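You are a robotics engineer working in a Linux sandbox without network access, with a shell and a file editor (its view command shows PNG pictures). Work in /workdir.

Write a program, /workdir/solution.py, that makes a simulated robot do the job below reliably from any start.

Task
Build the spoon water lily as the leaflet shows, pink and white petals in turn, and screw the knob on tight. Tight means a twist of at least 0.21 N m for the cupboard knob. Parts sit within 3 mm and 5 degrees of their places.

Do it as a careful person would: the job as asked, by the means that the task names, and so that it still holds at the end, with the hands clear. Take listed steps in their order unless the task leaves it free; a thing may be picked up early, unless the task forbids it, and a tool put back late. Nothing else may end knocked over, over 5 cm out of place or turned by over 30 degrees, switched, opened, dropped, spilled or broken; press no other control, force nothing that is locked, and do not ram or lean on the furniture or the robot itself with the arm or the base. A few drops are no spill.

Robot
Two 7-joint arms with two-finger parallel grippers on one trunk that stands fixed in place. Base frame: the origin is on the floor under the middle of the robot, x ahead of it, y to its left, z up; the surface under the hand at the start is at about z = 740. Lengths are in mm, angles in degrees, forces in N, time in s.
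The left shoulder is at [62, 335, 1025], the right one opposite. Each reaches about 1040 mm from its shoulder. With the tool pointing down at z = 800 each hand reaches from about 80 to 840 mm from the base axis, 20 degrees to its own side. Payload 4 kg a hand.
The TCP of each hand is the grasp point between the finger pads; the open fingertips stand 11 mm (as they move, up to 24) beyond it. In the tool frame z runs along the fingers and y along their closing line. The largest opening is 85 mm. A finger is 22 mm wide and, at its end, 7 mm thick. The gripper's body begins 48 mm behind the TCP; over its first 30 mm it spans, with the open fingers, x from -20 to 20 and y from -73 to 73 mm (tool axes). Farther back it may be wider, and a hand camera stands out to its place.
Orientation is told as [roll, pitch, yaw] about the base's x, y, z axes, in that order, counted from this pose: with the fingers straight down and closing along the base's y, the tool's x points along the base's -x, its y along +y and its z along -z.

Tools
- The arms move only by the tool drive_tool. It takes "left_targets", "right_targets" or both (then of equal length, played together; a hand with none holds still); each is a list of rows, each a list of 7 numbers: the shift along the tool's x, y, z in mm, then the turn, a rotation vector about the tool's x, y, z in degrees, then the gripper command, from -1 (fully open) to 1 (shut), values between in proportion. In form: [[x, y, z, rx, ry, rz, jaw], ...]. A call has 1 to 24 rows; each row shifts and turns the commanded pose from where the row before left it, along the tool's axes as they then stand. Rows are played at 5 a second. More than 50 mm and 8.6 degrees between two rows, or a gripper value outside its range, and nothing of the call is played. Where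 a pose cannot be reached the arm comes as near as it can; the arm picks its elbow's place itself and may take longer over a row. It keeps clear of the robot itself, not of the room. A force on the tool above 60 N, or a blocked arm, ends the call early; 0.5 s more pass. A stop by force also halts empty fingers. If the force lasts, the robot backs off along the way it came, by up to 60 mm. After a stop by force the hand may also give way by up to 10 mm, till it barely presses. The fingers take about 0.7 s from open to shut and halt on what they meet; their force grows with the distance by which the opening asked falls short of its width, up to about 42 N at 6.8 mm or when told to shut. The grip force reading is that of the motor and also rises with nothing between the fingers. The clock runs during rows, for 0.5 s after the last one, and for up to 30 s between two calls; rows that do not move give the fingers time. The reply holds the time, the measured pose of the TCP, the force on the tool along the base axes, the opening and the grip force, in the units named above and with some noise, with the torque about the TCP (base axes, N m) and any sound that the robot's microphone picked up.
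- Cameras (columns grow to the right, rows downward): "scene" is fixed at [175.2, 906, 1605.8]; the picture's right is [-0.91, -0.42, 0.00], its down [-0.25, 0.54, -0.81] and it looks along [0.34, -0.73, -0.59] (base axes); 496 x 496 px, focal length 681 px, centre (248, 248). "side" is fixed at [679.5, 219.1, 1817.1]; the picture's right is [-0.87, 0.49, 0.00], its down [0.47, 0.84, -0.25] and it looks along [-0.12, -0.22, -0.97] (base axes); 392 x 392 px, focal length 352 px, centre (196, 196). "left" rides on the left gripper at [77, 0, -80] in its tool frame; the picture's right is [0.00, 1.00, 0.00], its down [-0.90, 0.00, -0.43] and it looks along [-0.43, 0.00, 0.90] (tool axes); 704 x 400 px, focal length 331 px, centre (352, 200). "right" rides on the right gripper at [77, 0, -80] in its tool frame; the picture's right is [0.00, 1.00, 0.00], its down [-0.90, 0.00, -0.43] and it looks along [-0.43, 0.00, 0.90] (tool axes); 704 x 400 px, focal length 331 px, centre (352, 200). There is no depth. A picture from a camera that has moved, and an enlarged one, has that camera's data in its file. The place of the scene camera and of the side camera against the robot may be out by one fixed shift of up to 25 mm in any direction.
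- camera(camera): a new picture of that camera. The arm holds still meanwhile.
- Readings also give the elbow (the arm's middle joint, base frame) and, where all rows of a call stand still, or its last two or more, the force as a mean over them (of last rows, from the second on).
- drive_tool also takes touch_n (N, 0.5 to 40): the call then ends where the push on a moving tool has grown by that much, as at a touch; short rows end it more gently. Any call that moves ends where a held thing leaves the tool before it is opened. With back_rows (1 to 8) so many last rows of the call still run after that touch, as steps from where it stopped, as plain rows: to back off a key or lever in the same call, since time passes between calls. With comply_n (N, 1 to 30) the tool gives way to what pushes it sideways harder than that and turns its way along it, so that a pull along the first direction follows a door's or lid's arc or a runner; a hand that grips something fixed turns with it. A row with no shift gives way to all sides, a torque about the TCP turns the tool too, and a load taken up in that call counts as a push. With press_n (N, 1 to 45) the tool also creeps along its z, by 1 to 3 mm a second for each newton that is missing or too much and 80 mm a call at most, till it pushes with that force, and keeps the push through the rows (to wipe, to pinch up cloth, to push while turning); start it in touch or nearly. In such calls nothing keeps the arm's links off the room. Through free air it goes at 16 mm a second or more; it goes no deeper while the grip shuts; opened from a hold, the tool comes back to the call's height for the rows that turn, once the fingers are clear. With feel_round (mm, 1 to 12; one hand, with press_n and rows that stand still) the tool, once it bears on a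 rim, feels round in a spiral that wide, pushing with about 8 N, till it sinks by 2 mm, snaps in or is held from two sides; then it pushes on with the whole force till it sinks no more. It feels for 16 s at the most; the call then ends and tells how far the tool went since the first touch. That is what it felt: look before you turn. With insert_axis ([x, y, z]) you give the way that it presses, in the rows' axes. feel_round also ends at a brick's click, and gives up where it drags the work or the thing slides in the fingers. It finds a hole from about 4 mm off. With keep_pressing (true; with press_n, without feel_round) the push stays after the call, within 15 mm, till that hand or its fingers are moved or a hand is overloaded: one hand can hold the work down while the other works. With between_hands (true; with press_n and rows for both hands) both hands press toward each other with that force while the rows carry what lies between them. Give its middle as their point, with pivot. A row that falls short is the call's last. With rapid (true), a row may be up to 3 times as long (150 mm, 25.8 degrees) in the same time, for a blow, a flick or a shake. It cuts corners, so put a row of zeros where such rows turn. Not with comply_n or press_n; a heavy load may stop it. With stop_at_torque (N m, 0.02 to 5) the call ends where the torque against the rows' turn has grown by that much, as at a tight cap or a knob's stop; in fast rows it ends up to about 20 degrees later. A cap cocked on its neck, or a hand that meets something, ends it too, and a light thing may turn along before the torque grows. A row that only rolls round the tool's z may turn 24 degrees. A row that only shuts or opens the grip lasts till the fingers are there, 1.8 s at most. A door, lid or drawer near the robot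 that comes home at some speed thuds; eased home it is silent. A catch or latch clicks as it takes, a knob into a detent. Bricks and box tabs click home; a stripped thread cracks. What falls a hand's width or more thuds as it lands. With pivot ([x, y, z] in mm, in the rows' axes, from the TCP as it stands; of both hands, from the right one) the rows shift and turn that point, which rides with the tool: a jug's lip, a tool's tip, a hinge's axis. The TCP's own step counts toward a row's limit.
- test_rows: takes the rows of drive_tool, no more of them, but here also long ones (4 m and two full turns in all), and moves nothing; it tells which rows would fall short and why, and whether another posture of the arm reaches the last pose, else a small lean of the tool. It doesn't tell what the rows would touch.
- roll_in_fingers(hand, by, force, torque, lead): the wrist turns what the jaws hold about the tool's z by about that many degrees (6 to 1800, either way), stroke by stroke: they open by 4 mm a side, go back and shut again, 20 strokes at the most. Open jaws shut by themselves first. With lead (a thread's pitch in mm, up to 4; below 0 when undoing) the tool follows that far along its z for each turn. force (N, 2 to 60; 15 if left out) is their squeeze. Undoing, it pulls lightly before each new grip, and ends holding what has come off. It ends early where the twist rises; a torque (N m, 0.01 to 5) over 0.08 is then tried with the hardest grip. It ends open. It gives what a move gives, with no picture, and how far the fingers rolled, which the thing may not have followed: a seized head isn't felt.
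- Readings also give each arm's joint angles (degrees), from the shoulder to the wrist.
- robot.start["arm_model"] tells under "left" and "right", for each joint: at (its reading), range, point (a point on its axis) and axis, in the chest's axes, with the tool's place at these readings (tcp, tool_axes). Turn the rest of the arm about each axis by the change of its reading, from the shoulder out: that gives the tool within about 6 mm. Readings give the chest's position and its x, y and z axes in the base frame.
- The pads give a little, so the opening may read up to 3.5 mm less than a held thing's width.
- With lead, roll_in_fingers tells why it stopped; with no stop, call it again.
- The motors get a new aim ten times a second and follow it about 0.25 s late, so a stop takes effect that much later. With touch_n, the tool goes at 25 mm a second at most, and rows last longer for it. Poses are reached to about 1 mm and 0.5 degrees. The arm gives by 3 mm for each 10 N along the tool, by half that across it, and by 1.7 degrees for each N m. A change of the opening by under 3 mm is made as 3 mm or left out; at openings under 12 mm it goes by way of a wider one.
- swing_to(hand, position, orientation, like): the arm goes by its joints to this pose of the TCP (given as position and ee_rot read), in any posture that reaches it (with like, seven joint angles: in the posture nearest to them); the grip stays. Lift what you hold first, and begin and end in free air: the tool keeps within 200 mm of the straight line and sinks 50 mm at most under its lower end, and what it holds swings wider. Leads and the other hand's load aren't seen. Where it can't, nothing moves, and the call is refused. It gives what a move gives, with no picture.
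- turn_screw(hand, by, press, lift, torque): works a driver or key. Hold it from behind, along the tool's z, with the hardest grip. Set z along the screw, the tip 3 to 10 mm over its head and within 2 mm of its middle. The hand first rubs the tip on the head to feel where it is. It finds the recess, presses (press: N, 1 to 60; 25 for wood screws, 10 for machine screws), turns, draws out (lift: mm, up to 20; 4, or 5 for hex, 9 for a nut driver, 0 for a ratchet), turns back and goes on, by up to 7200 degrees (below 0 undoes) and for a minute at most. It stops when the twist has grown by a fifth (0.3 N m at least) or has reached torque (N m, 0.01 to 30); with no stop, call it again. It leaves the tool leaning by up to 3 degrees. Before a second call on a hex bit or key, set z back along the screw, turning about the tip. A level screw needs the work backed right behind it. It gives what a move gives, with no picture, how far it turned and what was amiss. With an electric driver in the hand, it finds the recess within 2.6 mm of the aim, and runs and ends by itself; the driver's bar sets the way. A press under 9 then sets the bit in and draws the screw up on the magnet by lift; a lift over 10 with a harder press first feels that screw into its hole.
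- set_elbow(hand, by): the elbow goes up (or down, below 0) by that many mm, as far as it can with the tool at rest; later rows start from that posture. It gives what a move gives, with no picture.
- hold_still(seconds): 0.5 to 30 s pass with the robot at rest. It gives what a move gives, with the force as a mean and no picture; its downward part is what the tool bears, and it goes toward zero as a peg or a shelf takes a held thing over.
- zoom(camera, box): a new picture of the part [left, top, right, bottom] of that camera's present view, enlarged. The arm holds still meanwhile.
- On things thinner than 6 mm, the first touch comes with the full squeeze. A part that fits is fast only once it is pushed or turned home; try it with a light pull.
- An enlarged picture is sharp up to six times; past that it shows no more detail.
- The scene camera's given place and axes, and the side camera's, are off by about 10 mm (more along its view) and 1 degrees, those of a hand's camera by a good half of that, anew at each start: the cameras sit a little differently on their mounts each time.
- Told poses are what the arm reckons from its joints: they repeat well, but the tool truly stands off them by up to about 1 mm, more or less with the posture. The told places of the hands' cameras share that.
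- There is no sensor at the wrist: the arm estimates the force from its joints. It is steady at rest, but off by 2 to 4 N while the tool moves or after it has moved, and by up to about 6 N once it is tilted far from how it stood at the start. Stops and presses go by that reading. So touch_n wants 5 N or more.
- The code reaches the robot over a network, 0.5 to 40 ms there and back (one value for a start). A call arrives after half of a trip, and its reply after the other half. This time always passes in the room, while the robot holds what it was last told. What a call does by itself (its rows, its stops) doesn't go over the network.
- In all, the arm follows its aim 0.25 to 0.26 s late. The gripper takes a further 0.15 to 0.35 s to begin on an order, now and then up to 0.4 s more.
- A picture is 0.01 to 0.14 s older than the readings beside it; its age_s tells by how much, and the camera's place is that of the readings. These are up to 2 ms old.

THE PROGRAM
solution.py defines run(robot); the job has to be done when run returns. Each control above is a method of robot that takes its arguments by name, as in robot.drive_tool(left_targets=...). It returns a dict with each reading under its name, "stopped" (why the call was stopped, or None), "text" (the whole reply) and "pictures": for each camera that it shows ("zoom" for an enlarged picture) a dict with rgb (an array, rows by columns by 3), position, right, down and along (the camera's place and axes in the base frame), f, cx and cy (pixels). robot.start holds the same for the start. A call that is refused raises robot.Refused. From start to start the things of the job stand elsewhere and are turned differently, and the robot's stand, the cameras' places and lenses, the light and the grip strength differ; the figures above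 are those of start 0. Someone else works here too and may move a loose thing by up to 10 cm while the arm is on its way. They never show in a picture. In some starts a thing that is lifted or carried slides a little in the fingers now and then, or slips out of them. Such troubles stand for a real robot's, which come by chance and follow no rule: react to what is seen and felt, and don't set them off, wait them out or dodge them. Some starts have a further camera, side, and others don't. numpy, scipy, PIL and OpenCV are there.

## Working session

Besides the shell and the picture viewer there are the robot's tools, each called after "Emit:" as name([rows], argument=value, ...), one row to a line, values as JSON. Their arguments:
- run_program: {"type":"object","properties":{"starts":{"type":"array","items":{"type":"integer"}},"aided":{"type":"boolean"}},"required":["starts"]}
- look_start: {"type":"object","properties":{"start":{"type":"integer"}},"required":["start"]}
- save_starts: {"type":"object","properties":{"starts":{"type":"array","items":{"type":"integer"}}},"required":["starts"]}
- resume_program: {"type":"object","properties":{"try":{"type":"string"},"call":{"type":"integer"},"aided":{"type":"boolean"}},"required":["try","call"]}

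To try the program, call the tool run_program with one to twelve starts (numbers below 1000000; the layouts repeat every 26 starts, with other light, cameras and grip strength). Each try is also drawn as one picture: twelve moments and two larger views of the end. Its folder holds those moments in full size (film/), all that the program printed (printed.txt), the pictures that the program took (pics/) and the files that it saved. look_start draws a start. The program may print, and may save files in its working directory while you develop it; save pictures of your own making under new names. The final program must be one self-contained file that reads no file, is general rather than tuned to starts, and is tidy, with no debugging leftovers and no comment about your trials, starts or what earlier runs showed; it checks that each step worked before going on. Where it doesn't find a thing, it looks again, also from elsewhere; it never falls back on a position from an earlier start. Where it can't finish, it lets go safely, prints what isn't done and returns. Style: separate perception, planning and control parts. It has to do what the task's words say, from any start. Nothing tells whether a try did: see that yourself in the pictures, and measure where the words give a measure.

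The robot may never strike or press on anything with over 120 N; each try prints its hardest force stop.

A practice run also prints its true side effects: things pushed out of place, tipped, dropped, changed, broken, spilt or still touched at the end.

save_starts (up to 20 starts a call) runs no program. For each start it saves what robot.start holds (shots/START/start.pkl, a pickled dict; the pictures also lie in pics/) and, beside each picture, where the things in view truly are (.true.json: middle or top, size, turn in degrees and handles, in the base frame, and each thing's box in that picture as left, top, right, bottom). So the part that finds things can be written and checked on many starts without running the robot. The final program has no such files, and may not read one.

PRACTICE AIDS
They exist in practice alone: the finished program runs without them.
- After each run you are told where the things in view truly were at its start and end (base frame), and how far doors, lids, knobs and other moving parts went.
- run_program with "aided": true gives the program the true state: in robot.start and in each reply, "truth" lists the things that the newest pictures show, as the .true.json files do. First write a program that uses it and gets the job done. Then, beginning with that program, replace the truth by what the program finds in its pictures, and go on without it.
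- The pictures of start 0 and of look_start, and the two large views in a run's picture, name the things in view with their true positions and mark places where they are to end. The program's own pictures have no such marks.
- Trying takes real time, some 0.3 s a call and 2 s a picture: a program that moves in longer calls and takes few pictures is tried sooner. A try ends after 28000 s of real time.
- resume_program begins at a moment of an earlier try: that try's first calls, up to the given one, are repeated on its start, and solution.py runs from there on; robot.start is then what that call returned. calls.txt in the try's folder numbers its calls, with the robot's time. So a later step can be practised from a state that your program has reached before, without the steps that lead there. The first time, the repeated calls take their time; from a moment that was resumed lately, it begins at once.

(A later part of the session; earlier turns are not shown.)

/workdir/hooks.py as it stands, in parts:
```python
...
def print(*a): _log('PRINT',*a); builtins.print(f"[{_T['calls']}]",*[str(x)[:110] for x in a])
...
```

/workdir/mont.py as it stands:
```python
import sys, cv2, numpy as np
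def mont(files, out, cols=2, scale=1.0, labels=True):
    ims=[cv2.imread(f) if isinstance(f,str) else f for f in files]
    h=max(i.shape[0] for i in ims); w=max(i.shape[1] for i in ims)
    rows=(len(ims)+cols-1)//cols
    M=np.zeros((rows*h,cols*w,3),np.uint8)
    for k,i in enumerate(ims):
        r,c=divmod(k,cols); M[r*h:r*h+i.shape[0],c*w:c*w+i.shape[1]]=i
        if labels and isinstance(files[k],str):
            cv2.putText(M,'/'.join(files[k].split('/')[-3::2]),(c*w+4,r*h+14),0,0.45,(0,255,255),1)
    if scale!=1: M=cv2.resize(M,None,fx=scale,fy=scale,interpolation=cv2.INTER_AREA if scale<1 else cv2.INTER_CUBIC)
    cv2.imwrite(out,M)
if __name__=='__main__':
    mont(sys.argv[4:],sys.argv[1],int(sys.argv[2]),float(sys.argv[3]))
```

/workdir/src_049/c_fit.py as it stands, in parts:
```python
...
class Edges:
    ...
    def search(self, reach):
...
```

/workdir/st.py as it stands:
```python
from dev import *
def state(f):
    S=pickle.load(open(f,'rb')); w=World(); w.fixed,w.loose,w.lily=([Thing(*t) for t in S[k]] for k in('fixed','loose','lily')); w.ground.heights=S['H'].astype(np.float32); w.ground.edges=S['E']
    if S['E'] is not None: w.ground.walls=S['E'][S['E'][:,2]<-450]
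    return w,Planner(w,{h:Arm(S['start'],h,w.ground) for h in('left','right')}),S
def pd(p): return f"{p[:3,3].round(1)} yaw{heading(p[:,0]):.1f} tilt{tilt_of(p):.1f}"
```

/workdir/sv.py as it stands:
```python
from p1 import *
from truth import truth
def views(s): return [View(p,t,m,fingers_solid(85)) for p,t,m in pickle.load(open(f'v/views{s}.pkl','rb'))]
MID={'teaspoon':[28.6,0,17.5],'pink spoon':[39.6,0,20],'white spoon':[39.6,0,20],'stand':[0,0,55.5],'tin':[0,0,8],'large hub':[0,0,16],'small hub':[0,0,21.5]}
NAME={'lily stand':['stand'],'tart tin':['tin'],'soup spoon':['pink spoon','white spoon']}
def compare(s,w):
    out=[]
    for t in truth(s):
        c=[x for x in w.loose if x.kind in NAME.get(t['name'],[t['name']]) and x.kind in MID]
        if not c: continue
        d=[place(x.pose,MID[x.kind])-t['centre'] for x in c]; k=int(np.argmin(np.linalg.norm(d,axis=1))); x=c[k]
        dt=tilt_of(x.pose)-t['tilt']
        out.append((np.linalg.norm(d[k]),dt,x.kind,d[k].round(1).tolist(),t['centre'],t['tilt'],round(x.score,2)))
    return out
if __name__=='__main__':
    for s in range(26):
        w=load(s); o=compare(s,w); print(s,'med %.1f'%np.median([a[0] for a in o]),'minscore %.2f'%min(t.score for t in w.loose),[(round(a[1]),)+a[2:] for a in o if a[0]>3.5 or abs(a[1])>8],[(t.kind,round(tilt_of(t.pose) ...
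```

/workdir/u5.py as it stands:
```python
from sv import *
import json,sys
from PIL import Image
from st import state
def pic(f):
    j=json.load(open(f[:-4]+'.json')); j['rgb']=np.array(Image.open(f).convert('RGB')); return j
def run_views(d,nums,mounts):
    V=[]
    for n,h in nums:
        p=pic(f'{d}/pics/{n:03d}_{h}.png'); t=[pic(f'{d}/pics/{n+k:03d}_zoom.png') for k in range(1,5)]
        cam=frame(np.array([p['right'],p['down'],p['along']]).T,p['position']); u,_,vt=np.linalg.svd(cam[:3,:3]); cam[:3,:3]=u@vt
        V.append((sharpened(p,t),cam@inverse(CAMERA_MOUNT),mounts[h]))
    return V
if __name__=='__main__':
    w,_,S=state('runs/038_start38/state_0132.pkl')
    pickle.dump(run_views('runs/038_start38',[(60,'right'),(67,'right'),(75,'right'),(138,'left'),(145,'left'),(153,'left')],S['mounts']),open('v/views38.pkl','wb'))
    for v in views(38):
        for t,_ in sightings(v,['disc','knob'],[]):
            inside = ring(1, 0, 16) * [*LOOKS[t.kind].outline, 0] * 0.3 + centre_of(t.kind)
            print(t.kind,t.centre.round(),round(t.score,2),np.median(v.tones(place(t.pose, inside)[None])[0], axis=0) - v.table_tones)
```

```bash
cd /workdir; cat > d1.py <<'E'
import glob,re,numpy as np
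rows=[]
for f in sorted(glob.glob('runs/0[345]*/log.txt')):
    L=open(f).read().split('\n'); kind=None; seen=set()
    for i,l in enumerate(L):
        m=re.search(r'TAKE (\w+) ([a-z ]+) \[\s*([-\d.]+)\s+([-\d.]+)\s+([-\d.]+)\s*\].* w(\d+)',l)
        if m: kind=m.group(2); p0=np.array([float(m.group(k)) for k in(3,4,5)]); w=m.group(6); done=False
        m=re.search(r'call (\w+) .*stopped( in row \d+)? \(.*left the tool (\{.*?\}) \[([-\d.]+), ([-\d.]+), ([-\d.]+)\]',l)
        if m and kind and not done:
            done=True; p=np.array([float(m.group(k)) for k in(4,5,6)]); q=None
            for l2 in L[i+1:i+14]:
                if 'TAKE' in l2: break
                m2=re.search(r'\+'+kind+r' \[\s*([-\d.]+)\s+([-\d.]+)\s+([-\d.]+)\s*\] yaw[-\d.]+ tilt([\d.]+)',l2)
                if m2: q=np.array([float(m2.group(k)) for k in(1,2,3,4)]); break
            print(f[5:-8].ljust(13),kind.ljust(11),w.ljust(2),m.group(1)[:5],(m.group(2) or '')[-2:].ljust(2),m.group(3)[10:-1].ljust(12),'from',p0[:2].round(),'tcp',p.round(),'->',None if q is None else f'{q.round()} d={np.linalg.norm((q[:2]-p[:2])):.0f}')
E
python d1.py | cut -c1-150
```

```text
031_start1    teaspoon    28 drive  1 in row 1 (right hand)': 'the held thing left the tool; the commanded pose is now the measured one' from [ 629. -
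031_start2    large hub   30 swing    'thud', 'stopped (right hand)': 'the held thing left the tool; the commanded pose is now the measured one' from 
031_start3    large hub   30 drive  4 in row 4 (right hand)': 'the held thing left the tool; the commanded pose is now the measured one' from [ 481. -
031_start3    pink spoon  10 drive  3 'thud', 'stopped in row 3 (left hand)': 'the held thing left the tool; the commanded pose is now the measured on
033_start11   white spoon 10 drive  3  far': 3, 'stopped in row 3 (left hand)': 'the held thing left the tool; the commanded pose is now the measured 
033_start9    teaspoon    8  drive  4 'thud', 'stopped in row 4 (right hand)': 'the held thing left the tool; the commanded pose is now the measured o
034_start32   small hub   24 drive  4 press of base, trunk or arm so far': '46 N', 'stopped in row 4 (right hand)': 'the held thing left the tool; the
034_start32   teaspoon    8  drive  4 'thud', 'hardest press of base, trunk or arm so far': '46 N', 'stopped in row 4 (left hand)': 'the held thing le
034_start36   pink spoon  10 swing    'thud', 'stopped (left hand)': 'the held thing left the tool; the commanded pose is now the measured one' from [
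034_start36   teaspoon    8  drive  4 'thud', 'stopped in row 4 (right hand)': 'the held thing left the tool; the commanded pose is now the measured o
034_start36   teaspoon    8  drive 11 in row 11 (right hand)': 'the held thing left the tool; the commanded pose is now the measured one' from [ 808. 
043_start58   large hub   30 swing    'thud'       from [ 401. -377.] tcp [ 538. -235.  936.] -> [ 534. -249.  740.    0.] d=14
043_start60   teaspoon    8  swing    'thud, thud' from [688. -20.] tcp [ 550. -175.  955.] -> [ 577. -374.  740.   29.] d=202
043_start60   pink spoon  10 drive  3 'thud'       from [679. 488.] tcp [699. 476. 812.] -> [658. 503. 741.  25.] d=49
043_start60   small hub   24 drive  4              from [ 417. -166.] tcp [ 416. -165.  928.] -> [ 373. -147.  740.    0.] d=47
043_start60   teaspoon    8  drive  4              from [691. -87.] tcp [706. -93. 888.] -> [636. -58. 741.  29.] d=79
043_start65   pink spoon  10 drive  4 'thud'       from [490. 171.] tcp [485. 196. 902.] -> [516.   4. 763. 168.] d=195
043_start65   small hub   24 swing    'thud'       from [ 598. -370.] tcp [ 599. -367.  929.] -> [ 599. -368.  740.    0.] d=1
043_start65   teaspoon    8  drive  3              from [ 444. -254.] tcp [ 424. -238.  810.] -> [ 468. -271.  740.   27.] d=54
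043_start65   disc        52 drive  4              from [ 853. -274.] tcp [ 830. -275.  902.] -> None
043_start66   white spoon 10 drive  1              from [447. -20.] tcp [472. -20. 814.] -> [398. -22. 740.  25.] d=75
043_start66   teaspoon    8  drive  3              from [325. 130.] tcp [351. 131. 811.] -> [294. 128. 741.  30.] d=57
043_start66   teaspoon    8  drive  3              from [446.  -0.] tcp [472.  -0. 811.] -> [429.   1. 741.  30.] d=44
043_start68   teaspoon    28 drive  3              from [ 716. -277.] tcp [349.  10. 790.] -> [271.  -2. 741.  30.] d=79
046_start11   large hub   76 drive  1              from [ 513. -125.] tcp [ 517. -117.  807.] -> [ 512. -124.  772.  180.] d=8
049_start60   large hub   30 swing    'thud'       from [ 559. -370.] tcp [572. -95. 923.] -> [ 576. -103.  740.    0.] d=9
049_start60   pink spoon  10 drive  3              from [600. 174.] tcp [611. 170. 810.] -> [588. 177. 741.  24.] d=24
049_start60   white spoon 10 drive  1              from [690. 245.] tcp [708. 244. 835.] -> [688. 225. 764.  41.] d=27
049_start60   teaspoon    8  drive  1              from [344. 149.] tcp [372. 149. 815.] -> [291. 158. 741.  29.] d=81
049_start60   teaspoon    8  drive  3              from [434. -33.] tcp [416. -16. 809.] -> [445. -80. 741.  30.] d=70
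049_start60   teaspoon    8  drive  4              from [445. -80.] tcp [437. -55. 908.] -> [ 574. -116.  741.   29.] d=150
049_start60   teaspoon    8  drive  4 'thud'       from [379. -11.] tcp [404.  -9. 905.] -> [240. -56. 741.  28.] d=171
049_start65   pink spoon  10 drive  1              from [542. 318.] tcp [519. 327. 815.] -> [569. 294. 740.  24.] d=60
049_start65   pink spoon  38 swing    'thud'       from [569. 294.] tcp [443.  96. 904.] -> [381. -10. 740.  23.] d=122
049_start69   teaspoon    8  swing    'thud'       from [585.  -9.] tcp [493.  -7. 938.] -> [ 436. -252.  741.   30.] d=251
049_start69   pink spoon  10 drive  6 'thud'       from [555. -47.] tcp [460.  -0. 863.] -> [316.  -0. 740.  24.] d=145
049_start69   disc        52 swing    'thud'       from [ 603. -484.] tcp [ 675. -253.  905.] -> [ 768. -312.  752.  180.] d=110
049_start69   disc        52 swing    'thud'       from [453.  26.] tcp [ 458.   34. 1030.] -> [492.  16. 753. 180.] d=39
051_start141  pink spoon  10 swing    'thud, thud' from [573. 158.] tcp [561. 162. 966.] -> [689. 168. 754.  35.] d=128
051_start141  pink spoon  10 swing    'thud'       from [479. 159.] tcp [618.  98. 912.] -> [491.  -1. 763. 166.] d=161
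051_start141  pink spoon  10 drive  5              from [491.  -1.] tcp [400.  40. 839.] -> [322.  43. 740.  23.] d=78
051_start141  teaspoon    8  drive  4 'thud'       from [480. -32.] tcp [479.  -3. 896.] -> [478. -88. 740.  29.] d=85
051_start143  teaspoon    8  swing    'thud'       from [602. -39.] tcp [481.  66. 954.] -> None
051_start143  pink spoon  10 drive  3              from [792. 420.] tcp [774. 434. 812.] -> [799. 414. 740.  23.] d=33
051_start143  white spoon 10 drive  3              from [920. 295.] tcp [898. 288. 810.] -> [923. 305. 740.  22.] d=30
051_start150  pink spoon  10 drive  4              from [525. 177.] tcp [514. 156. 915.] -> [524. 300. 763. 168.] d=144
051_start151  teaspoon    8  drive  1              from [ 787. -526.] tcp [ 762. -526.  781.] -> [ 789. -519.  744.   31.] d=29
053_start152  teaspoon    8  drive  4 'thud, thud' from [ 387. -113.] tcp [404. -95. 909.] -> [ 278. -201.  740.   28.] d=165
053_start154  teaspoon    8  swing    'thud'       from [625. -99.] tcp [ 548. -109.  929.] -> [372. -86. 741.  30.] d=177
053_start154  teaspoon    8  drive  1              from [505.  24.] tcp [486.   7. 810.] -> [516.  45. 741.  29.] d=48
053_start154  teaspoon    8  drive  1              from [408.   0.] tcp [431.   1. 816.] -> [352. -10. 741.  30.] d=80
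053_start155  teaspoon    8  swing    'thud, thud' from [ 643. -137.] tcp [383. -45. 949.] -> [ 578. -224.  744.   32.] d=265
053_start155  teaspoon    8  drive  3              from [356. -39.] tcp [383. -39. 809.] -> [330. -47. 741.  30.] d=53
053_start156  large hub   30 drive  4              from [ 503. -536.] tcp [ 504. -536.  918.] -> [ 511. -535.  740.    0.] d=7
053_start156  pink spoon  10 drive  3              from [ 408. -120.] tcp [ 427. -103.  811.] -> [ 402. -129.  740.   23.] d=37
053_start156  white spoon 10 drive  3 'thud'       from [862. 134.] tcp [841. 146. 808.] -> [875.  92. 745.  27.] d=64
053_start158  teaspoon    8  swing    'thud, thud' from [ 720. -187.] tcp [ 339. -109.  906.] -> None
053_start158  pink spoon  10 drive  3              from [498. 116.] tcp [472. 100. 809.] -> [508. 119. 741.  24.] d=41
053_start159  teaspoon    8  drive  3              from [ 570. -114.] tcp [ 566. -140.  810.] -> [622. -79. 741.  29.] d=83
053_start161  teaspoon    8  drive  4 'thud'       from [405.  54.] tcp [387.  37. 910.] -> [484.  59. 740.  26.] d=99
053_start162  tin         4  drive  4              from [ 520. -130.] tcp [555. -80. 905.] -> [ 517. -134.  740.    0.] d=66
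053_start162  pink spoon  10 swing    'thud'       from [606. 505.] tcp [593. 457. 912.] -> [771. 453. 741.  25.] d=178
053_start162  pink spoon  10 drive  3              from [771. 453.] tcp [748. 452. 812.] -> [783. 456. 740.  22.] d=35
053_start167  teaspoon    8  swing    'thud'       from [773.  60.] tcp [602. -79. 942.] -> [534.  -3. 741.  30.] d=102
```

```bash
cd /workdir; cat src/c_fit.py
```

```text
# ======================================================================================
# Perception: pictures, and solids fitted to their edges
# ======================================================================================

TONES = np.array([[1 / 3, 1, 0.5], [1 / 3, -1, 0.5], [1 / 3, 0, -1]], np.float32)  # light, red, yellow


class View:
    """A picture of a hand camera, with the tool's pose and the fingers that stand before the lens."""

    def __init__(self, picture, tool, mount, fingers=None):
        self.rgb = picture["rgb"]
        self.focal = float(picture["f"])
        self.centre = np.array([picture["cx"], picture["cy"]]) - 0.5
        self.size = np.array(self.rgb.shape[1::-1])
        self.tool, self.mount = tool, mount
        self.smooth = cv2.GaussianBlur(self.rgb.astype(np.float32), (0, 0), 0.9) + 12.0
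        self.fingers = fingers

    @property
    def camera(self):
        return self.tool @ self.mount

    @property
    def eye(self):
        return self.camera[:3, 3]

    def project(self, points):
        local = place(inverse(self.camera), points)
        return local[..., :2] / np.maximum(local[..., 2:], 1.0) * self.focal + self.centre

    def rays(self, pixels):
        flat = (np.asarray(pixels, float) - self.centre) / self.focal
        return np.concatenate([flat, np.ones_like(flat[..., :1])], -1) @ self.camera[:3, :3].T

    def at_height(self, pixels, z):
        rays = self.rays(pixels)
        return self.eye + rays * (z - self.eye[2]) / np.minimum(rays[..., 2:], -1e-3)

    def scale_at(self, point):
        """Pixels per mm."""
        return self.focal / max((point - self.eye) @ self.camera[:3, 2], 1.0)

    def frames(self, points):
        pixels = self.project(points)
        return ((pixels > 3) & (pixels < self.size - 4)).all(-1)

    def free_of_fingers(self):
        mask = np.ones(self.rgb.shape[:2], np.uint8)
        for piece in self.fingers.pieces:
            grown = piece.points + 2 * np.sign(piece.points - piece.middle)
            pixels = np.clip(self.project(place(self.tool, grown)), -1e5, 1e5).astype(np.int32)
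            cv2.fillConvexPoly(mask, cv2.convexHull(pixels), 0)
        return mask

    def overlooks(self, points):
        """A quick test whether points far below the fingers are in the picture."""
        columns, rows = np.moveaxis(np.clip(self.project(points), 0, self.size - 1).astype(int), -1, 0)
        return self.frames(points) & (self.free_of_fingers[rows, columns] > 0)

    def shows(self, points, others=(), grow=1.0):
        """Whether each point is in the picture, with neither the fingers nor others before it."""
        seen = self.frames(points)
        for solid, pose in [*([(self.fingers, self.tool)] if self.fingers else []), *others]:
            back = inverse(pose)
            if seen.any():
                seen[seen] = ~solid.hides(place(back, points[seen]), place(back, self.eye), grow)
        return seen

    def sample(self, pixels):
        pixels = pixels.astype(np.float32)
        return cv2.remap(self.smooth, pixels[..., 0], pixels[..., 1], cv2.INTER_LINEAR,
                         borderMode=cv2.BORDER_REPLICATE)

    def tones(self, points):
        """Light, red and yellow at rows and columns of points."""
        return np.log(self.sample(self.project(points))) @ TONES

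    def shows_wood(self, points):
        """Whether rows and columns of points have the table's colour, or what glare leaves of it."""
        light, red, yellow = (self.tones(points) - self.table_tones).transpose(2, 0, 1)
        r, g, b = self.sample(self.project(points)).transpose(2, 0, 1)
        return (((np.abs(red) < 0.1) & (-0.12 < yellow) & (yellow < 0.22) & (light > -1.2))
                | ((r > 260) & (g > 235) & (0.7 * g < b) & (b < 0.96 * g)))

    def table_tones(self):
        """The wooden table is the largest of the yellowish areas."""
        tones = np.log(self.smooth[::8, ::8]).reshape(-1, 3) @ TONES
        order = np.argsort(tones[:, 2])
        return np.median(tones[order[int(0.55 * len(order)):int(0.9 * len(order))]], axis=0)


def sharpened(picture, tiles):
    """One large picture from enlargements of the parts of a picture, lit as that picture is."""
    side = round(len(tiles) ** 0.5)
    rough = cv2.resize(picture["rgb"], None, fx=side, fy=side).astype(np.float32)
    parts = [part for row in np.vsplit(rough, side) for part in np.hsplit(row, side)]
    for part, tile in zip(parts, tiles):
        fine = tile["rgb"].astype(np.float32)
        part[:] = fine * (cv2.GaussianBlur(part, (0, 0), 8) + 1) / (cv2.GaussianBlur(fine, (0, 0), 8) + 1)
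    return {"rgb": np.clip(rough, 0, 255).astype(np.uint8), **{key: picture[key] * side for key in ("f", "cx", "cy")}}


def edge_strength(tags, slopes):
    """How much a change of (brightness, redness, yellowness), going outward, suits each tag."""
    light, red, yellow = slopes.transpose(2, 0, 1)
    plain = np.sqrt(light ** 2 + 2 * red ** 2 + 2 * yellow ** 2)
    suited = {
        "hole": 0.6 * light,
        "pink": 0.7 * yellow - 1.3 * red,
        "purple": 0.8 * yellow - 0.4 * red,
        "white": np.maximum(1.6 * yellow - 0.5 * light, -light),
        "green": red,
        "orange": -0.8 * red - 0.6 * yellow,
        "yellow": -yellow,
        "wood": np.maximum(-2.5 * red - 1.5 * yellow, 0.5 * plain),
        "black": 0.5 * light + yellow,
    }
    strength = plain
    for tag in set(tags) & set(suited):
        strength = np.where((tags == tag)[:, None], np.maximum(suited[tag], 0), strength)
    return strength


class Edges:
    """A solid's visible edge points in one view, and the picture's edges found across each."""

    CHOICES = 4

    def __init__(self, view, solid, pose, reach, others=(), spacing=1.5):
        local, direction, outward, tags = solid.visible_edges(place(inverse(pose), view.eye), spacing)
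        seen = view.shows(place(pose, local), others)
        self.view, self.local, self.tags = view, local[seen], tags[seen]
        self.scale = view.scale_at(place(pose, solid.middle))
        self.pixels = view.project(place(pose, self.local))
        run = view.project(place(pose, self.local + 0.1 * direction[seen])) - self.pixels
        self.normals = unit(run[:, ::-1] * [1, -1])
        out = view.project(place(pose, self.local + 0.1 * outward[seen])) - self.pixels
        self.normals *= np.where((out * self.normals).sum(1) < 0, -1, 1)[:, None]
        self.offsets = self.weights = np.zeros((0, self.CHOICES))
        if len(self.local):
            self.search(int(np.clip(reach * self.scale, 4, 70)))

    def search(self, reach):
        steps = np.arange(-reach - 2, reach + 3)
        lines = self.pixels[:, None] + steps[None, :, None] * self.normals[:, None]
        beside = self.normals[:, None, ::-1] * [1, -1]
        profile = sum(self.view.sample(lines + k * beside) for k in (-1.5, 0, 1.5)) / 3
        level = cv2.blur(profile, (13, 1), borderType=cv2.BORDER_REPLICATE)[:, 1:-1]
        strength = edge_strength(self.tags, (profile[:, 2:] - profile[:, :-2]) / (2 * level) @ TONES)
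        before, here, after = strength[:, :-2], strength[:, 1:-1], strength[:, 2:]
        peaks = np.where((here > before) & (here >= after), here, 0)
        exact = steps[2:-2] + 0.5 * (before - after) / np.minimum(before - 2 * here + after, -1e-9)
        best = np.argsort(-peaks, axis=1)[:, :self.CHOICES]
        power = np.take_along_axis(peaks, best, 1) ** 2
        self.offsets = np.where(power > 0, np.take_along_axis(exact, best, 1), 0) / self.scale
        self.weights = power / (power + 0.03 ** 2) * np.sqrt(power / (power.max(1, keepdims=True) + 1e-9))

    def travel(self, pose):
        """How far each point has moved across its edge, in mm, if the solid has this pose."""
        return ((self.view.project(place(pose, self.local)) - self.pixels) * self.normals).sum(1) / self.scale

    def pull(self, travel, blur):
        """For each point the gap to the edge that it most likely belongs to, and the trust in it."""
        gaps = self.offsets - travel[:, None]
        odds = self.weights * np.exp(-0.5 * (gaps / max(blur, 0.7 / self.scale)) ** 2)
        total = odds.sum(1)
        return (odds * gaps).sum(1) / (total + 1e-9), total / (total + 0.15)


@dataclass
class Fit:
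    pose: np.ndarray
    score: float                # share of the visible edge points that lie on an edge
    count: int
    shares: dict                # that share for each tag


def nudged(pose, pivot, step):
    """The pose shifted by step[:3] and turned by step[3:] about a point of it, in its own axes."""
    return pose @ shift(pivot + step[:3]) @ turn(step[3:]) @ shift(-pivot)


def fit_solid(solid, pose, views, slack, blurs=(3.0, 1.5, 0.7, 0.3), others=(), spacing=1.5):
    """Moves a solid onto the edges in the views. Slack is the doubt about the first pose:
    three shifts and three turns in the solid's own axes."""
    step, probes = np.zeros(6), np.eye(6) * 0.01
    stiffness = np.diag(1 / np.square(slack))
    for blur in blurs:
        now = nudged(pose, solid.middle, step)
        edges = [Edges(view, solid, now, 3 * blur + 0.5, others, spacing) for view in views]
        slopes = np.vstack([np.stack([e.travel(nudged(pose, solid.middle, step + probe)) / 0.01
                                      for probe in probes], 1) for e in edges])
        for _ in range(5):
            now = nudged(pose, solid.middle, step)
            gaps, trust = np.hstack([e.pull(e.travel(now), blur) for e in edges])
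            weighted = slopes.T * trust / (2 * blur) ** 2
            step = step + np.linalg.solve(weighted @ slopes + stiffness, weighted @ gaps - stiffness @ step)
    pose = nudged(pose, solid.middle, step)
    trust = np.hstack([e.pull(e.travel(pose), blurs[-1])[1] for e in edges])
    tags = np.hstack([e.tags for e in edges])
    shares = {tag: float(trust[tags == tag].mean()) for tag in set(tags)}
    return Fit(pose, float(trust.sum() / (len(trust) + 5)), len(trust), shares)


def best_fit(solid, poses, views, slack, blurs=(3.0, 1.5, 0.7, 0.3), others=(), finalists=3, doubt=lambda pose: 0):
    """The best fit from many first guesses: all are tried roughly, the best few finely."""
    def merit(fit):
        return fit.score - doubt(fit.pose)

    spacing = max(solid.radius / 25, 1.0)
    rough = [fit_solid(solid, pose, views, slack, blurs[:2], others, 2 * spacing) for pose in poses]
    return max((fit_solid(solid, fit.pose, views, slack, blurs[1:], others, spacing)
                for fit in sorted(rough, key=merit)[-finalists:]), key=merit)


def fit_mount(marks):
    """Where the camera truly sits on the hand, and the largest miss of that fit. Each mark is a pose
    of the tool, and where one and the same point then lay in the camera's frame."""
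    def mount(x):
        return CAMERA_MOUNT @ shift(x[:3]) @ turn(x[3:6])

    def misses(x):
        gaps = [(place(inverse(tool @ mount(x)), x[6:]) - seen, unit(seen)) for tool, seen in marks]
        return np.concatenate([gap - 0.8 * (gap @ depth) * depth for gap, depth in gaps])

    first = np.r_[np.zeros(6), place(marks[0][0] @ CAMERA_MOUNT, marks[0][1])]
    best = least_squares(lambda x: np.r_[misses(x) / 0.2, x[:6] / [4, 4, 8, 0.6, 0.6, 0.6]], first).x
    return mount(best), np.abs(misses(best)).max()
```

```bash
cd /workdir; cat src/d_find.py
```

```text
# ======================================================================================
# Perception: finding the things on the table
# ======================================================================================

@dataclass
class Looks:
    """How a kind of thing shows from above and how it may lie."""
    count: int
    contrast: tuple             # the mix of light, red and yellow in which it stands out
    outline: tuple              # length and breadth
    red: tuple                  # its tones against the table's: least and most
    yellow: tuple
    turns: tuple = (0,)         # the turns against its outline that are worth a try
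    rests: tuple = ((0, 0),)    # pitch, and height over the table
    hues: tuple = (-180, 180)   # the angle from red toward yellow
    topples: tuple = ()         # the pitches at which it may lie after a fall
    edgewise: tuple = ()        # its outline if it stands on its rim

    def suits(self, tones):
        _, red, yellow = tones
        return all(least < value < most for value, (least, most) in (
            (red, self.red), (yellow, self.yellow), (heading([red, yellow]), self.hues)))


FOUND, SURE = 0.5, 0.77         # the least score of a fit that counts as a find, and as beyond doubt
SPOON_WAYS = (0, -20, 20, 180, 160, 200), ((25, 0), (5, 15), (193.5, 0))
LOOKS = {
    "stand": Looks(1, (-0.5, 0, -1), (119, 119), (-0.35, 0.1), (-0.7, -0.08)),
    "long rack": Looks(1, (-0.2, 0, -1), (80, 230), (-0.3, 0.1), (-0.6, -0.05), (0, -4, 4)),
    "short rack": Looks(1, (-0.2, 0, -1), (80, 146), (-0.3, 0.1), (-0.6, -0.05), (0, -4, 4)),
    "tin": Looks(1, (0, -1, 0), (112, 112), (-2.0, -0.25), (-0.6, 0.4), (0, 6, 12)),
    "large hub": Looks(1, (0, 2.5, 1.5), (76, 76), (0.03, 0.45), (-0.1, 0.5), (0, 11, 22, 34),
                       topples=(180, 152, 90), edgewise=(88, 36)),
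    "small hub": Looks(1, (0, 2.5, 1.5), (56, 56), (0.03, 0.45), (-0.1, 0.5), (0, 15, 30, 45),
                       topples=(180, 125, 90), edgewise=(64, 36)),
    "disc": Looks(1, (0, 0, 1), (52, 52), (-0.2, 0.25), (0.05, 3.0), hues=(69, 135),
                  topples=(180, 90), edgewise=(58, 22)),
    "knob": Looks(1, (0, 0.8, 0.6), (32, 32), (0.1, 1.5), (0.1, 3.0), (0, 15, 30), topples=(180, 90, 59)),
    "pink spoon": Looks(4, (0, 1.3, -0.7), (55, 38), (0.12, 1.0), (-0.6, -0.05), *SPOON_WAYS),
    "white spoon": Looks(4, (0.5, 0, -1.6), (55, 38), (-0.25, 0.06), (-0.6, -0.05), *SPOON_WAYS),
    "teaspoon": Looks(6, (0, 0.4, -0.8), (41, 28), (0.0, 0.9), (-1.8, -0.35), *SPOON_WAYS),
}


@dataclass(eq=False)
class Thing:
    kind: str
    pose: np.ndarray
    score: float = 0.0
    evidence: float = 0.0       # the score's excess, weighted by how much edge it rests on

    @property
    def solid(self):
        return SHAPES[self.kind]

    @property
    def points(self):
        return place(self.pose, self.solid.points)

    @property
    def middle(self):
        return place(self.pose, self.solid.middle)

    @property
    def centre(self):
        return place(self.pose, centre_of(self.kind))


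def gap_between(thing, pose):
    """How far the points of a thing are, at the most, from where this pose puts them."""
    return np.linalg.norm(place(pose, thing.solid.points) - thing.points, axis=1).max()


class Grid:
    """Square cells over the table."""

    def __init__(self, low, high, cell):
        self.low, self.cell = np.array(low, float), cell
        self.shape = tuple(np.ceil((high - self.low) / cell).astype(int))

    def points(self, z):
        cells = np.indices(self.shape).transpose(1, 2, 0)
        return np.dstack([self.low + (cells + 0.5) * self.cell, np.full(self.shape, z)])

    def cells(self, points):
        return np.clip(((points[..., :2] - self.low) / self.cell).astype(int), 0, np.array(self.shape) - 1)


class TopView:
    """The tones that some views show, redrawn as from straight above."""

    CELL = 2.0

    def __init__(self, views, z=TABLE + 12):
        rim = np.vstack([view.at_height(corners(*zip((0, 0), view.size), [0])[:, :2], z) for view in views])
        low, high = np.clip([rim.min(0)[:2], rim.max(0)[:2]], *ROOM)
        self.points = Grid(low, high + 4 * self.CELL, self.CELL).points(z)
        total, count = 0.0, 0
        for view in views:
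            seen = view.overlooks(self.points)
            total, count = total + (view.tones(self.points) - view.table_tones) * seen[..., None], count + seen
        self.tones = (total / np.maximum(count, 1)[..., None]).astype(np.float32)
        self.seen = cv2.erode((count > 0).astype(np.uint8), np.ones((5, 5), np.uint8))

    def match(self, contrast, line, angles, blur):
        """The best places and turns for a line that has more of the contrast on its left."""
        blur /= self.CELL
        slopes = np.stack(np.gradient(cv2.GaussianBlur(self.tones @ np.float32(contrast), (0, 0), blur)))
        slopes *= self.seen / np.sqrt((slopes ** 2).sum(0) + (0.035 / blur) ** 2)
        responses = []
        for angle in angles:
            turned = place(turn(Z, angle), line) / self.CELL
            spots, index = along_segments(turned[:-1], turned[1:], 0.5)
            inward = np.cross(Z, unit(np.diff(turned, axis=0)))[index] / len(index)
            reach = int(np.abs(spots).max()) + 2
            kernels = np.zeros((2 * reach + 1, 2 * reach + 1, 3), np.float32)
            np.add.at(kernels, tuple((spots[:, :2].round().astype(int) + reach).T), inward)
            responses.append(sum(cv2.filter2D(slopes[k], -1, kernels[..., k], borderType=cv2.BORDER_CONSTANT)
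                                 for k in (0, 1)))
        best, which = np.max(responses, axis=0), np.argmax(responses, axis=0)
        peaks = np.argwhere((best == cv2.dilate(best, np.ones((21, 21), np.uint8))) & (best > 0.4))
        peaks = sorted(map(tuple, peaks), key=lambda cell: -best[cell])
        return [(self.points[cell], angles[which[cell]]) for cell in peaks]

    def spot(self, kind, outline):
        """The places and turns at which a kind of thing may show with that outline."""
        if "rack" in kind:
            line, angles = corners([-1, 1], [-1, 1], [0])[[0, 2, 3, 1, 0]], range(0, 180, 5)
        else:
            line, angles = ring(1, 0)[[*range(32), 0]], range(0, 180, 15 if np.ptp(outline) else 180)
        return self.match(LOOKS[kind].contrast, line * [*outline, 0] / 2, angles, min(outline) / 18)


def hub_for(kind):
    return "small hub" if kind == "teaspoon" else "large hub"


def centre_of(kind):
    """The point of a thing that lies in the middle of its outline."""
    solid = SHAPES[kind]
    return solid.bowl[:3, 3] if isinstance(solid, Spoon) else solid.middle * [1, 1, 0] + 12 * Z


def resting_pose(kind, turned, height, view, point):
    """The pose of a thing so turned and so high over the table that the view shows it at that point."""
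    pose = shift(0, 0, height - height_over_table(kind, turned)) @ turned
    centre = place(pose, centre_of(kind))
    return shift(view.at_height(view.project(point), centre[2]) - centre) @ pose


def lying_poses(kind, view, point, angle):
    """The usual ways in which a thing lies."""
    return [resting_pose(kind, turn(Z, angle + extra) @ turn(Y, pitch), height, view, point)
            for (pitch, height), extra in itertools.product(LOOKS[kind].rests, LOOKS[kind].turns)]


def toppled_poses(kind, view, point):
    """The ways in which a round part may lie after a fall."""
    looks = LOOKS[kind]
    return [resting_pose(kind, turn(Z, angle) @ turn(Y, pitch), 0, view, point)
            for pitch in looks.topples for angle in (looks.turns if pitch == 180 else range(0, 360, 30))]


def tumbled_poses(spoon):
    """Poses of a spoon with its bowl where it seems to be, tipped every way."""
    return [shift(spoon.centre) @ turn(Z, heading(spoon.pose[:, 0]) + angle) @ turn(Y, pitch) @ turn(X, roll)
            @ inverse(spoon.solid.bowl) for angle in (0, 180) for pitch in (-25, 5, 35) for roll in range(0, 360, 45)]


def has_colour(kind, view, pose, outline):
    inside = ring(1, 0, 16) * [*outline, 0] * 0.3 + centre_of(kind)
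    return LOOKS[kind].suits(np.median(view.tones(place(pose, inside)[None])[0], axis=0) - view.table_tones)


def as_obstacles(things):
    return [(thing.solid, thing.pose) for thing in things]


def height_over_table(kind, pose):
    return place(pose, SHAPES[kind].points)[:, 2].min() - TABLE


def settled(kind, pose):
    """The pose of a lying thing, freed of what can only be an error of measurement."""
    if "spoon" not in kind and not 8 < tilt_of(pose) < 172:
        pose = shift(pose[:3, 3]) @ turn(Z, heading(pose[:, 0])) @ turn(X, 180 * (tilt_of(pose) > 90))
    return raised(pose, max(-height_over_table(kind, pose), 0))


def grounded(thing, view):
    """A view tells depth worst: a thing that seems to hover just over the table lies farther down."""
    height, way = height_over_table(thing.kind, thing.pose), unit(thing.centre - view.eye) - Z
    return shift(way * (1 - height) / way[2]) @ thing.pose if 1 < height < 7 else thing.pose


def is_toppled(thing):
    return tilt_of(thing.pose) > (90 if "spoon" in thing.kind else 20)


def lying_slack(thing, doubt):
    """How far off a lying thing may be: spoons and toppled parts can lie askew, all else lies flat."""
    askew = "spoon" in thing.kind or is_toppled(thing)
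    return doubt * np.array([1, 1, 1, 1.2, 1.5, 2] if askew else [2, 2, 0.4, 0.15, 0.15, 2])


def fit_lying(kind, guesses, views, blurs, others, former=None):
    """The likeliest way in which a loose thing lies: not in the table, rather upright than not,
    and rather as it was thought to lie."""
    def doubt(pose):
        return (0.005 * max(-3 - height_over_table(kind, pose), 0) + 0.04 * (tilt_of(pose) > 90)
                + (0.02 if former and gap_between(former, pose) > 8 else 0))

    blurs, slack = (SHAPES[kind].radius / 11, *blurs), lying_slack(Thing(kind, guesses[0]), 4)
    fit = best_fit(SHAPES[kind], guesses, views, slack, blurs, as_obstacles(others), doubt=doubt)
    return Thing(kind, settled(kind, fit.pose), fit.score, (fit.score - FOUND) * fit.count)


def or_toppled(thing, seen_in, views, blurs, others):
    """A round part as it has been fitted, or toppled if that suits the views better."""
    guesses = toppled_poses(thing.kind, seen_in, thing.centre)
    if not guesses:
        return thing
    other = fit_lying(thing.kind, guesses, views, blurs, others)
    unpropped = any(abs(tilt_of(other.pose) - pitch) < 6 for pitch in LOOKS[thing.kind].topples)
    return other if other.score > 0.65 and other.evidence > (1.15 if unpropped else 1.6) * thing.evidence else thing


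def refit_lying(thing, seen_in, views, blurs, others):
    """The same for a thing that one view has shown at about its place."""
    guesses = lying_poses(thing.kind, seen_in, thing.centre, heading(thing.pose[:, 0]))
    seen = fit_lying(thing.kind, guesses + [thing.pose], views, blurs, others, thing if len(views) == 1 else None)
    if "spoon" in thing.kind and seen.score < SURE:
        other = fit_lying(thing.kind, tumbled_poses(seen), views, blurs, others)
        seen = other if other.score > seen.score + 0.05 else seen
    return or_toppled(seen, seen_in, views, blurs, others)


def stands_in_line(thing, point, view):
    back = inverse(thing.pose)
    return thing.solid.hides(place(back, [point - 30 * unit(view.eye - point)]), place(back, view.eye))[0]


def sightings(view, kinds, known):
    """Loose things of these kinds in a view, other than the known things."""
    def candidates(kind, outline, covers):
        guesses = (lying_poses(kind, view, point, angle) for point, angle in top.spot(kind, outline)
                   if not any(stands_in_line(thing, point, view) for thing in covers))
        likely = (poses for poses in guesses if has_colour(kind, view, poses[0], outline))
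        for poses in itertools.islice(likely, LOOKS[kind].count + 3):
            thing = fit_lying(kind, poses, [view], blurs, covers)
            thing = thing if thing.score > SURE else or_toppled(thing, view, [view], blurs, covers)
            if thing.score > FOUND:
                yield thing

    top, blurs, found = TopView([view]), (2, 1.2, 0.8, 0.5), []
    for kind in kinds:
        looks, covers = LOOKS[kind], [thing for thing in known if "rack" not in thing.kind or "rack" in kind]
        things = list(candidates(kind, looks.outline, covers))
        if looks.edgewise and all(thing.score < SURE for thing in things):
            things += filter(is_toppled, candidates(kind, looks.edgewise, covers))
        found += things
    return [(thing, view) for thing in found]


def same_place(a, b):
    """Whether two sightings must be of one thing."""
    if ("rack" in a.kind) != ("rack" in b.kind):
        return False
    return np.linalg.norm((a.centre - b.centre)[:2]) < 0.35 * (LOOKS[a.kind].outline[1] + LOOKS[b.kind].outline[1])


def merged(found, views, known):
    """The best sightings, as many of each kind as are still missing, fitted to all views at once."""
    chosen = []
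    for thing, view in sorted(found, key=lambda sighting: -sighting[0].score):
        have = known + [other for other, _ in chosen]
        if (sum(other.kind == thing.kind for other in have) < LOOKS[thing.kind].count
                and not any(same_place(thing, other) for other, _ in chosen)):
            chosen.append((thing, view))
    return [refit_lying(thing, view, [view for view in views if view.frames(thing.points).any()], (2.5, 1.5, 1),
                        known + [other for other, _ in chosen if other is not thing]) for thing, view in chosen]


def find_leaflet(views):
    edge = np.array([[0.0, 210, 0], [0, -210, 0]])
    guesses = [shift(*point[:2], TABLE) @ turn(Z, angle) @ shift(0, aside, 0)
               for point, angle in TopView(views).match((0, 0, -1), edge, range(-40, 41, 2), 3)[:8]
               for aside in (-30, 0, 30)]
    fit = guesses and best_fit(SHAPES["leaflet"], guesses, views, [15, 30, 3, 0.5, 2, 4], (10, 5, 3, 2))
    return [Thing("leaflet", fit.pose, fit.score)] if fit and fit.score > FOUND else []


def largest_patch(mask):
    _, labels, stats, _ = cv2.connectedComponentsWithStats(mask.astype(np.uint8))
    return labels == 1 + stats[1:, cv2.CC_STAT_AREA].argmax()


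def opened(mask, size):
    return cv2.morphologyEx(mask.astype(np.uint8), cv2.MORPH_OPEN, np.ones((size, size), np.uint8)) > 0


class Ground:
    """The bare table, and how high walls and unknown things may stand on it."""

    TALLEST, WALL = 200, 1000
    FITTINGS = (90, 1380)       # how far they may stand out from a wall, and from what height on
    SURELY_FREE = (790, 510)    # the space ahead and to each side that the robot stands in

    def __init__(self):
        self.grid = Grid(*ROOM, 5.0)
        self.heights, self.edges, self.walls = np.zeros(self.grid.shape, np.float32), None, None

    def enclose(self, walls):
        self.walls = np.array(walls, float)
        self.heights[(self.grid.points(0)[..., :2] @ self.walls[:, :2].T + self.walls[:, 2] > 0).any(2)] = self.WALL

    def glance(self, views):
        """Till the table is measured, the arms keep to as much of its breadth as these views show."""
        (ahead, aside), points = self.SURELY_FREE, self.grid.points(TABLE)
        seen = points[opened(self.seen_bare(views, points), 9)][:, 1]
        self.enclose([[1, 0, -ahead]] + [[0, side, -np.max(side * seen - 25, initial=aside)] for side in (-1, 1)])

    def measure(self, views, things):
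        points = self.grid.points(TABLE)
        bare = largest_patch(opened(self.seen_bare(views, points), 3))
        self.edges = ConvexHull(points[bare][:, :2]).equations
        beyond = self.beyond_edges(points)
        doubtful = ~bare & (beyond.max(2) < -15)
        doubtful[doubtful] = np.any([view.shows(points[doubtful], as_obstacles(things), 8.0) for view in views], axis=0)
        unknown = opened(doubtful, 3)
        self.heights[:] = 0
        for height in range(10, self.TALLEST + 1, 10):
            self.heights[unknown] = height
            unknown &= ~self.seen_bare(views, points + height * Z)
        self.enclose(self.edges[self.edges[:, 2] < -450])

    def room_by_walls(self, points):
        """How far points are from the space along the walls in which hooks and rails may hang."""
        depth, lowest = self.FITTINGS
        aside = -(points[..., :2] @ self.walls[:, :2].T + self.walls[:, 2]).max(-1) - depth
        return np.hypot(np.maximum(aside, 0), np.maximum(lowest - points[..., 2], 0))

    def explain(self, thing):
        """What stood unknown at the place of a newly found thing was that thing."""
        near = np.linalg.norm((self.grid.points(0) - thing.middle)[..., :2], axis=2) < thing.solid.radius + 25
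        self.heights[near & (self.heights < self.WALL)] = 0

    def unknown_places(self):
        """The middles of the unknown things, the nearest to the robot first."""
        unknown = (0 < self.heights) & (self.heights < self.WALL)
        middles = cv2.connectedComponentsWithStats(unknown.astype(np.uint8))[3]
        points = [np.r_[self.grid.low + (middle[::-1] + 0.5) * self.grid.cell, TABLE] for middle in middles[1:]]
        return sorted(points, key=np.linalg.norm)

    def beyond_edges(self, points):
        return points[..., :2] @ self.edges[:, :2].T + self.edges[:, 2]

    def inset(self, points):
        """How far points are from the table's nearest edge."""
        return -self.beyond_edges(points).max(-1)

    @staticmethod
    def seen_bare(views, points):
        """Whether in some view the line of sight through each point ends on the table."""
        return np.any([view.overlooks(points) & view.shows_wood(points) for view in views], axis=0)
```

```bash
cd /workdir; cat dev.py; cat y3.py; ls runs/053_start155/pics | tail -5; cat runs/053_start155/pics/$(ls runs/053_start155/pics | tail -2 | head -1); du -sh runs; df -h /workdir | tail -1
```

```text
import glob,pickle
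from mont import mont
exec(''.join(open(f).read() for f in sorted(glob.glob('/workdir/src/*.py'))))
np.set_printoptions(precision=2,suppress=True,linewidth=170)
def draw(view,solid,pose,col=(0,255,0),img=None,sp=1.0):
    img=view.rgb[:,:,::-1].copy() if img is None else img
    l,d,o,t=solid.visible_edges(place(inverse(pose),view.eye),sp); P=place(pose,l)
    for u in view.project(P[view.shows(P)]): cv2.circle(img,(int(u[0]*16),int(u[1]*16)),8,col,-1,cv2.LINE_AA,4)
    return img
def start(s): return pickle.load(open(f'/workdir/shots/{s}/start.pkl','rb'))
from u5 import *
import re,os
def view_at(d,n,mount,opening):
    f=[x for x in glob.glob(f'{d}/pics/{n:03d}_*.png')][0]; p=pic(f)
    cam=frame(np.array([p['right'],p['down'],p['along']]).T,p['position']); u,_,vt=np.linalg.svd(cam[:3,:3]); cam[:3,:3]=u@vt
    return View(p,cam@inverse(CAMERA_MOUNT),mount,fingers_solid(opening))
if __name__=='__main__':
  for d in sys.argv[1:]:
    L=open(d+'/log.txt').read().split('\n'); nums=sorted(int(os.path.basename(f).split('_')[0]) for f in glob.glob(d+'/pics/*.png'))
    for i,l in enumerate(L):
        m=re.match(r'\[(\d+) \d+s\] TAKE (\w+) (disc|knob|large hub|small hub) \[(.*?)\].* w(\d+) ',l)
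        if not m: continue
        c=[x for x in L[i+1:i+4] if 'close_in d=' in x]
        if not c: continue
        n=int(c[0][1:].split()[0]); w,_,S=state(f'{d}/state_{int(m[1]):04d}.pkl'); t,=w.lying(m[3])
        k=None
        for x in nums:
            f=glob.glob(f'{d}/pics/{x:03d}_zoom.json')
            if not f or x<n*0.9 or x<200: continue
            j=json.load(open(f[0])); r=t.middle-j['position']; z=r@j['along']
            if 100<z<215 and abs(r@j['right']/z*j['f']+j['cx']-352)<120 and abs(r@j['down']/z*j['f']+j['cy']-200)<90 and abs(j['f']/z)>1.5 and j['f']!=0 and not os.path.exists(f'{d}/pics/{x-1:03d}_zoom.json'): k=x; break
        if k is None: continue
        v=view_at(d,k,S['mounts'][m[2]],int(m[5])+12); t0=time.time()
        b=(2,1,.5,.3); up=fit_lying(t.kind,lying_poses(t.kind,v,t.centre,heading(t.pose[:,0]))+[t.pose],[v],b,w.others(t),t)
        o=fit_lying(t.kind,toppled_poses(t.kind,v,up.centre),[v],b,w.others(t))
        print(d[-2:],k,t.kind,'up %.2f toppled %.2f tilt %.0f h %.1f'%(up.score,o.score,tilt_of(o.pose),height_over_table(o.kind,o.pose)),'%.1fs'%(time.time()-t0),'<<<<' if o.score>up.score-0.02 else '',flush=True)
986_zoom.png
989_zoom.json
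989_zoom.png
995_zoom.json
995_zoom.png
{"position": [898.5, -415.9, 914.6], "right": [-0.8578, -0.4609, -0.2274], "down": [-0.4144, 0.882, -0.2242], "along": [0.3039, -0.098, -0.9476], "f": 629.6, "cx": 331.8, "cy": 19.8, "age_s": 0.11}12G	runs
/dev/vda        252G   14G   68G  17% /
```

```bash
cd /workdir/runs/053_start155; grep 'zoom\|camera' calls.txt | awk '{print $1}' | head -30 | tr '\n' ' '; echo; ls pics/*.png | sed 's/pics.//;s/_.*//' | sort -n | head -34 | tr '\n' ' '; echo; grep -c 'zoom\|camera' calls.txt; ls pics/*.png | wc -l; ls pics/*.png | sed 's/pics.//;s/_.*//' | sort -n | tail -5 | tr '\n' ' '; grep 'zoom\|camera' calls.txt | tail -5; cat /workdir/u5.py | head -20
```

```text
5 6 7 8 9 12 15 18 22 28 32 36 37 38 39 40 43 44 45 46 47 50 51 52 53 54 60 61 62 63 
000 000 000 000 007 008 009 010 011 015 019 023 028 035 040 046 047 048 049 050 053 054 055 056 057 061 062 063 064 065 074 075 076 077 
475
479
1763 1766 1769 1776 1781 1697 2338.9 s camera
1700 2344.0 s zoom
1703 2347.1 s zoom
1710 2354.6 s zoom
1715 2363.4 s zoom
from sv import *
import json,sys
from PIL import Image
from st import state
def pic(f):
    j=json.load(open(f[:-4]+'.json')); j['rgb']=np.array(Image.open(f).convert('RGB')); return j
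def run_views(d,nums,mounts):
    V=[]
    for n,h in nums:
        p=pic(f'{d}/pics/{n:03d}_{h}.png'); t=[pic(f'{d}/pics/{n+k:03d}_zoom.png') for k in range(1,5)]
        cam=frame(np.array([p['right'],p['down'],p['along']]).T,p['position']); u,_,vt=np.linalg.svd(cam[:3,:3]); cam[:3,:3]=u@vt
        V.append((sharpened(p,t),cam@inverse(CAMERA_MOUNT),mounts[h]))
    return V
if __name__=='__main__':
    w,_,S=state('runs/038_start38/state_0132.pkl')
    pickle.dump(run_views('runs/038_start38',[(60,'right'),(67,'right'),(75,'right'),(138,'left'),(145,'left'),(153,'left')],S['mounts']),open('v/views38.pkl','wb'))
    for v in views(38):
        for t,_ in sightings(v,['disc','knob'],[]):
            inside = ring(1, 0, 16) * [*LOOKS[t.kind].outline, 0] * 0.3 + centre_of(t.kind)
            print(t.kind,t.centre.round(),round(t.score,2),np.median(v.tones(place(t.pose, inside)[None])[0], axis=0) - v.table_tones)
```

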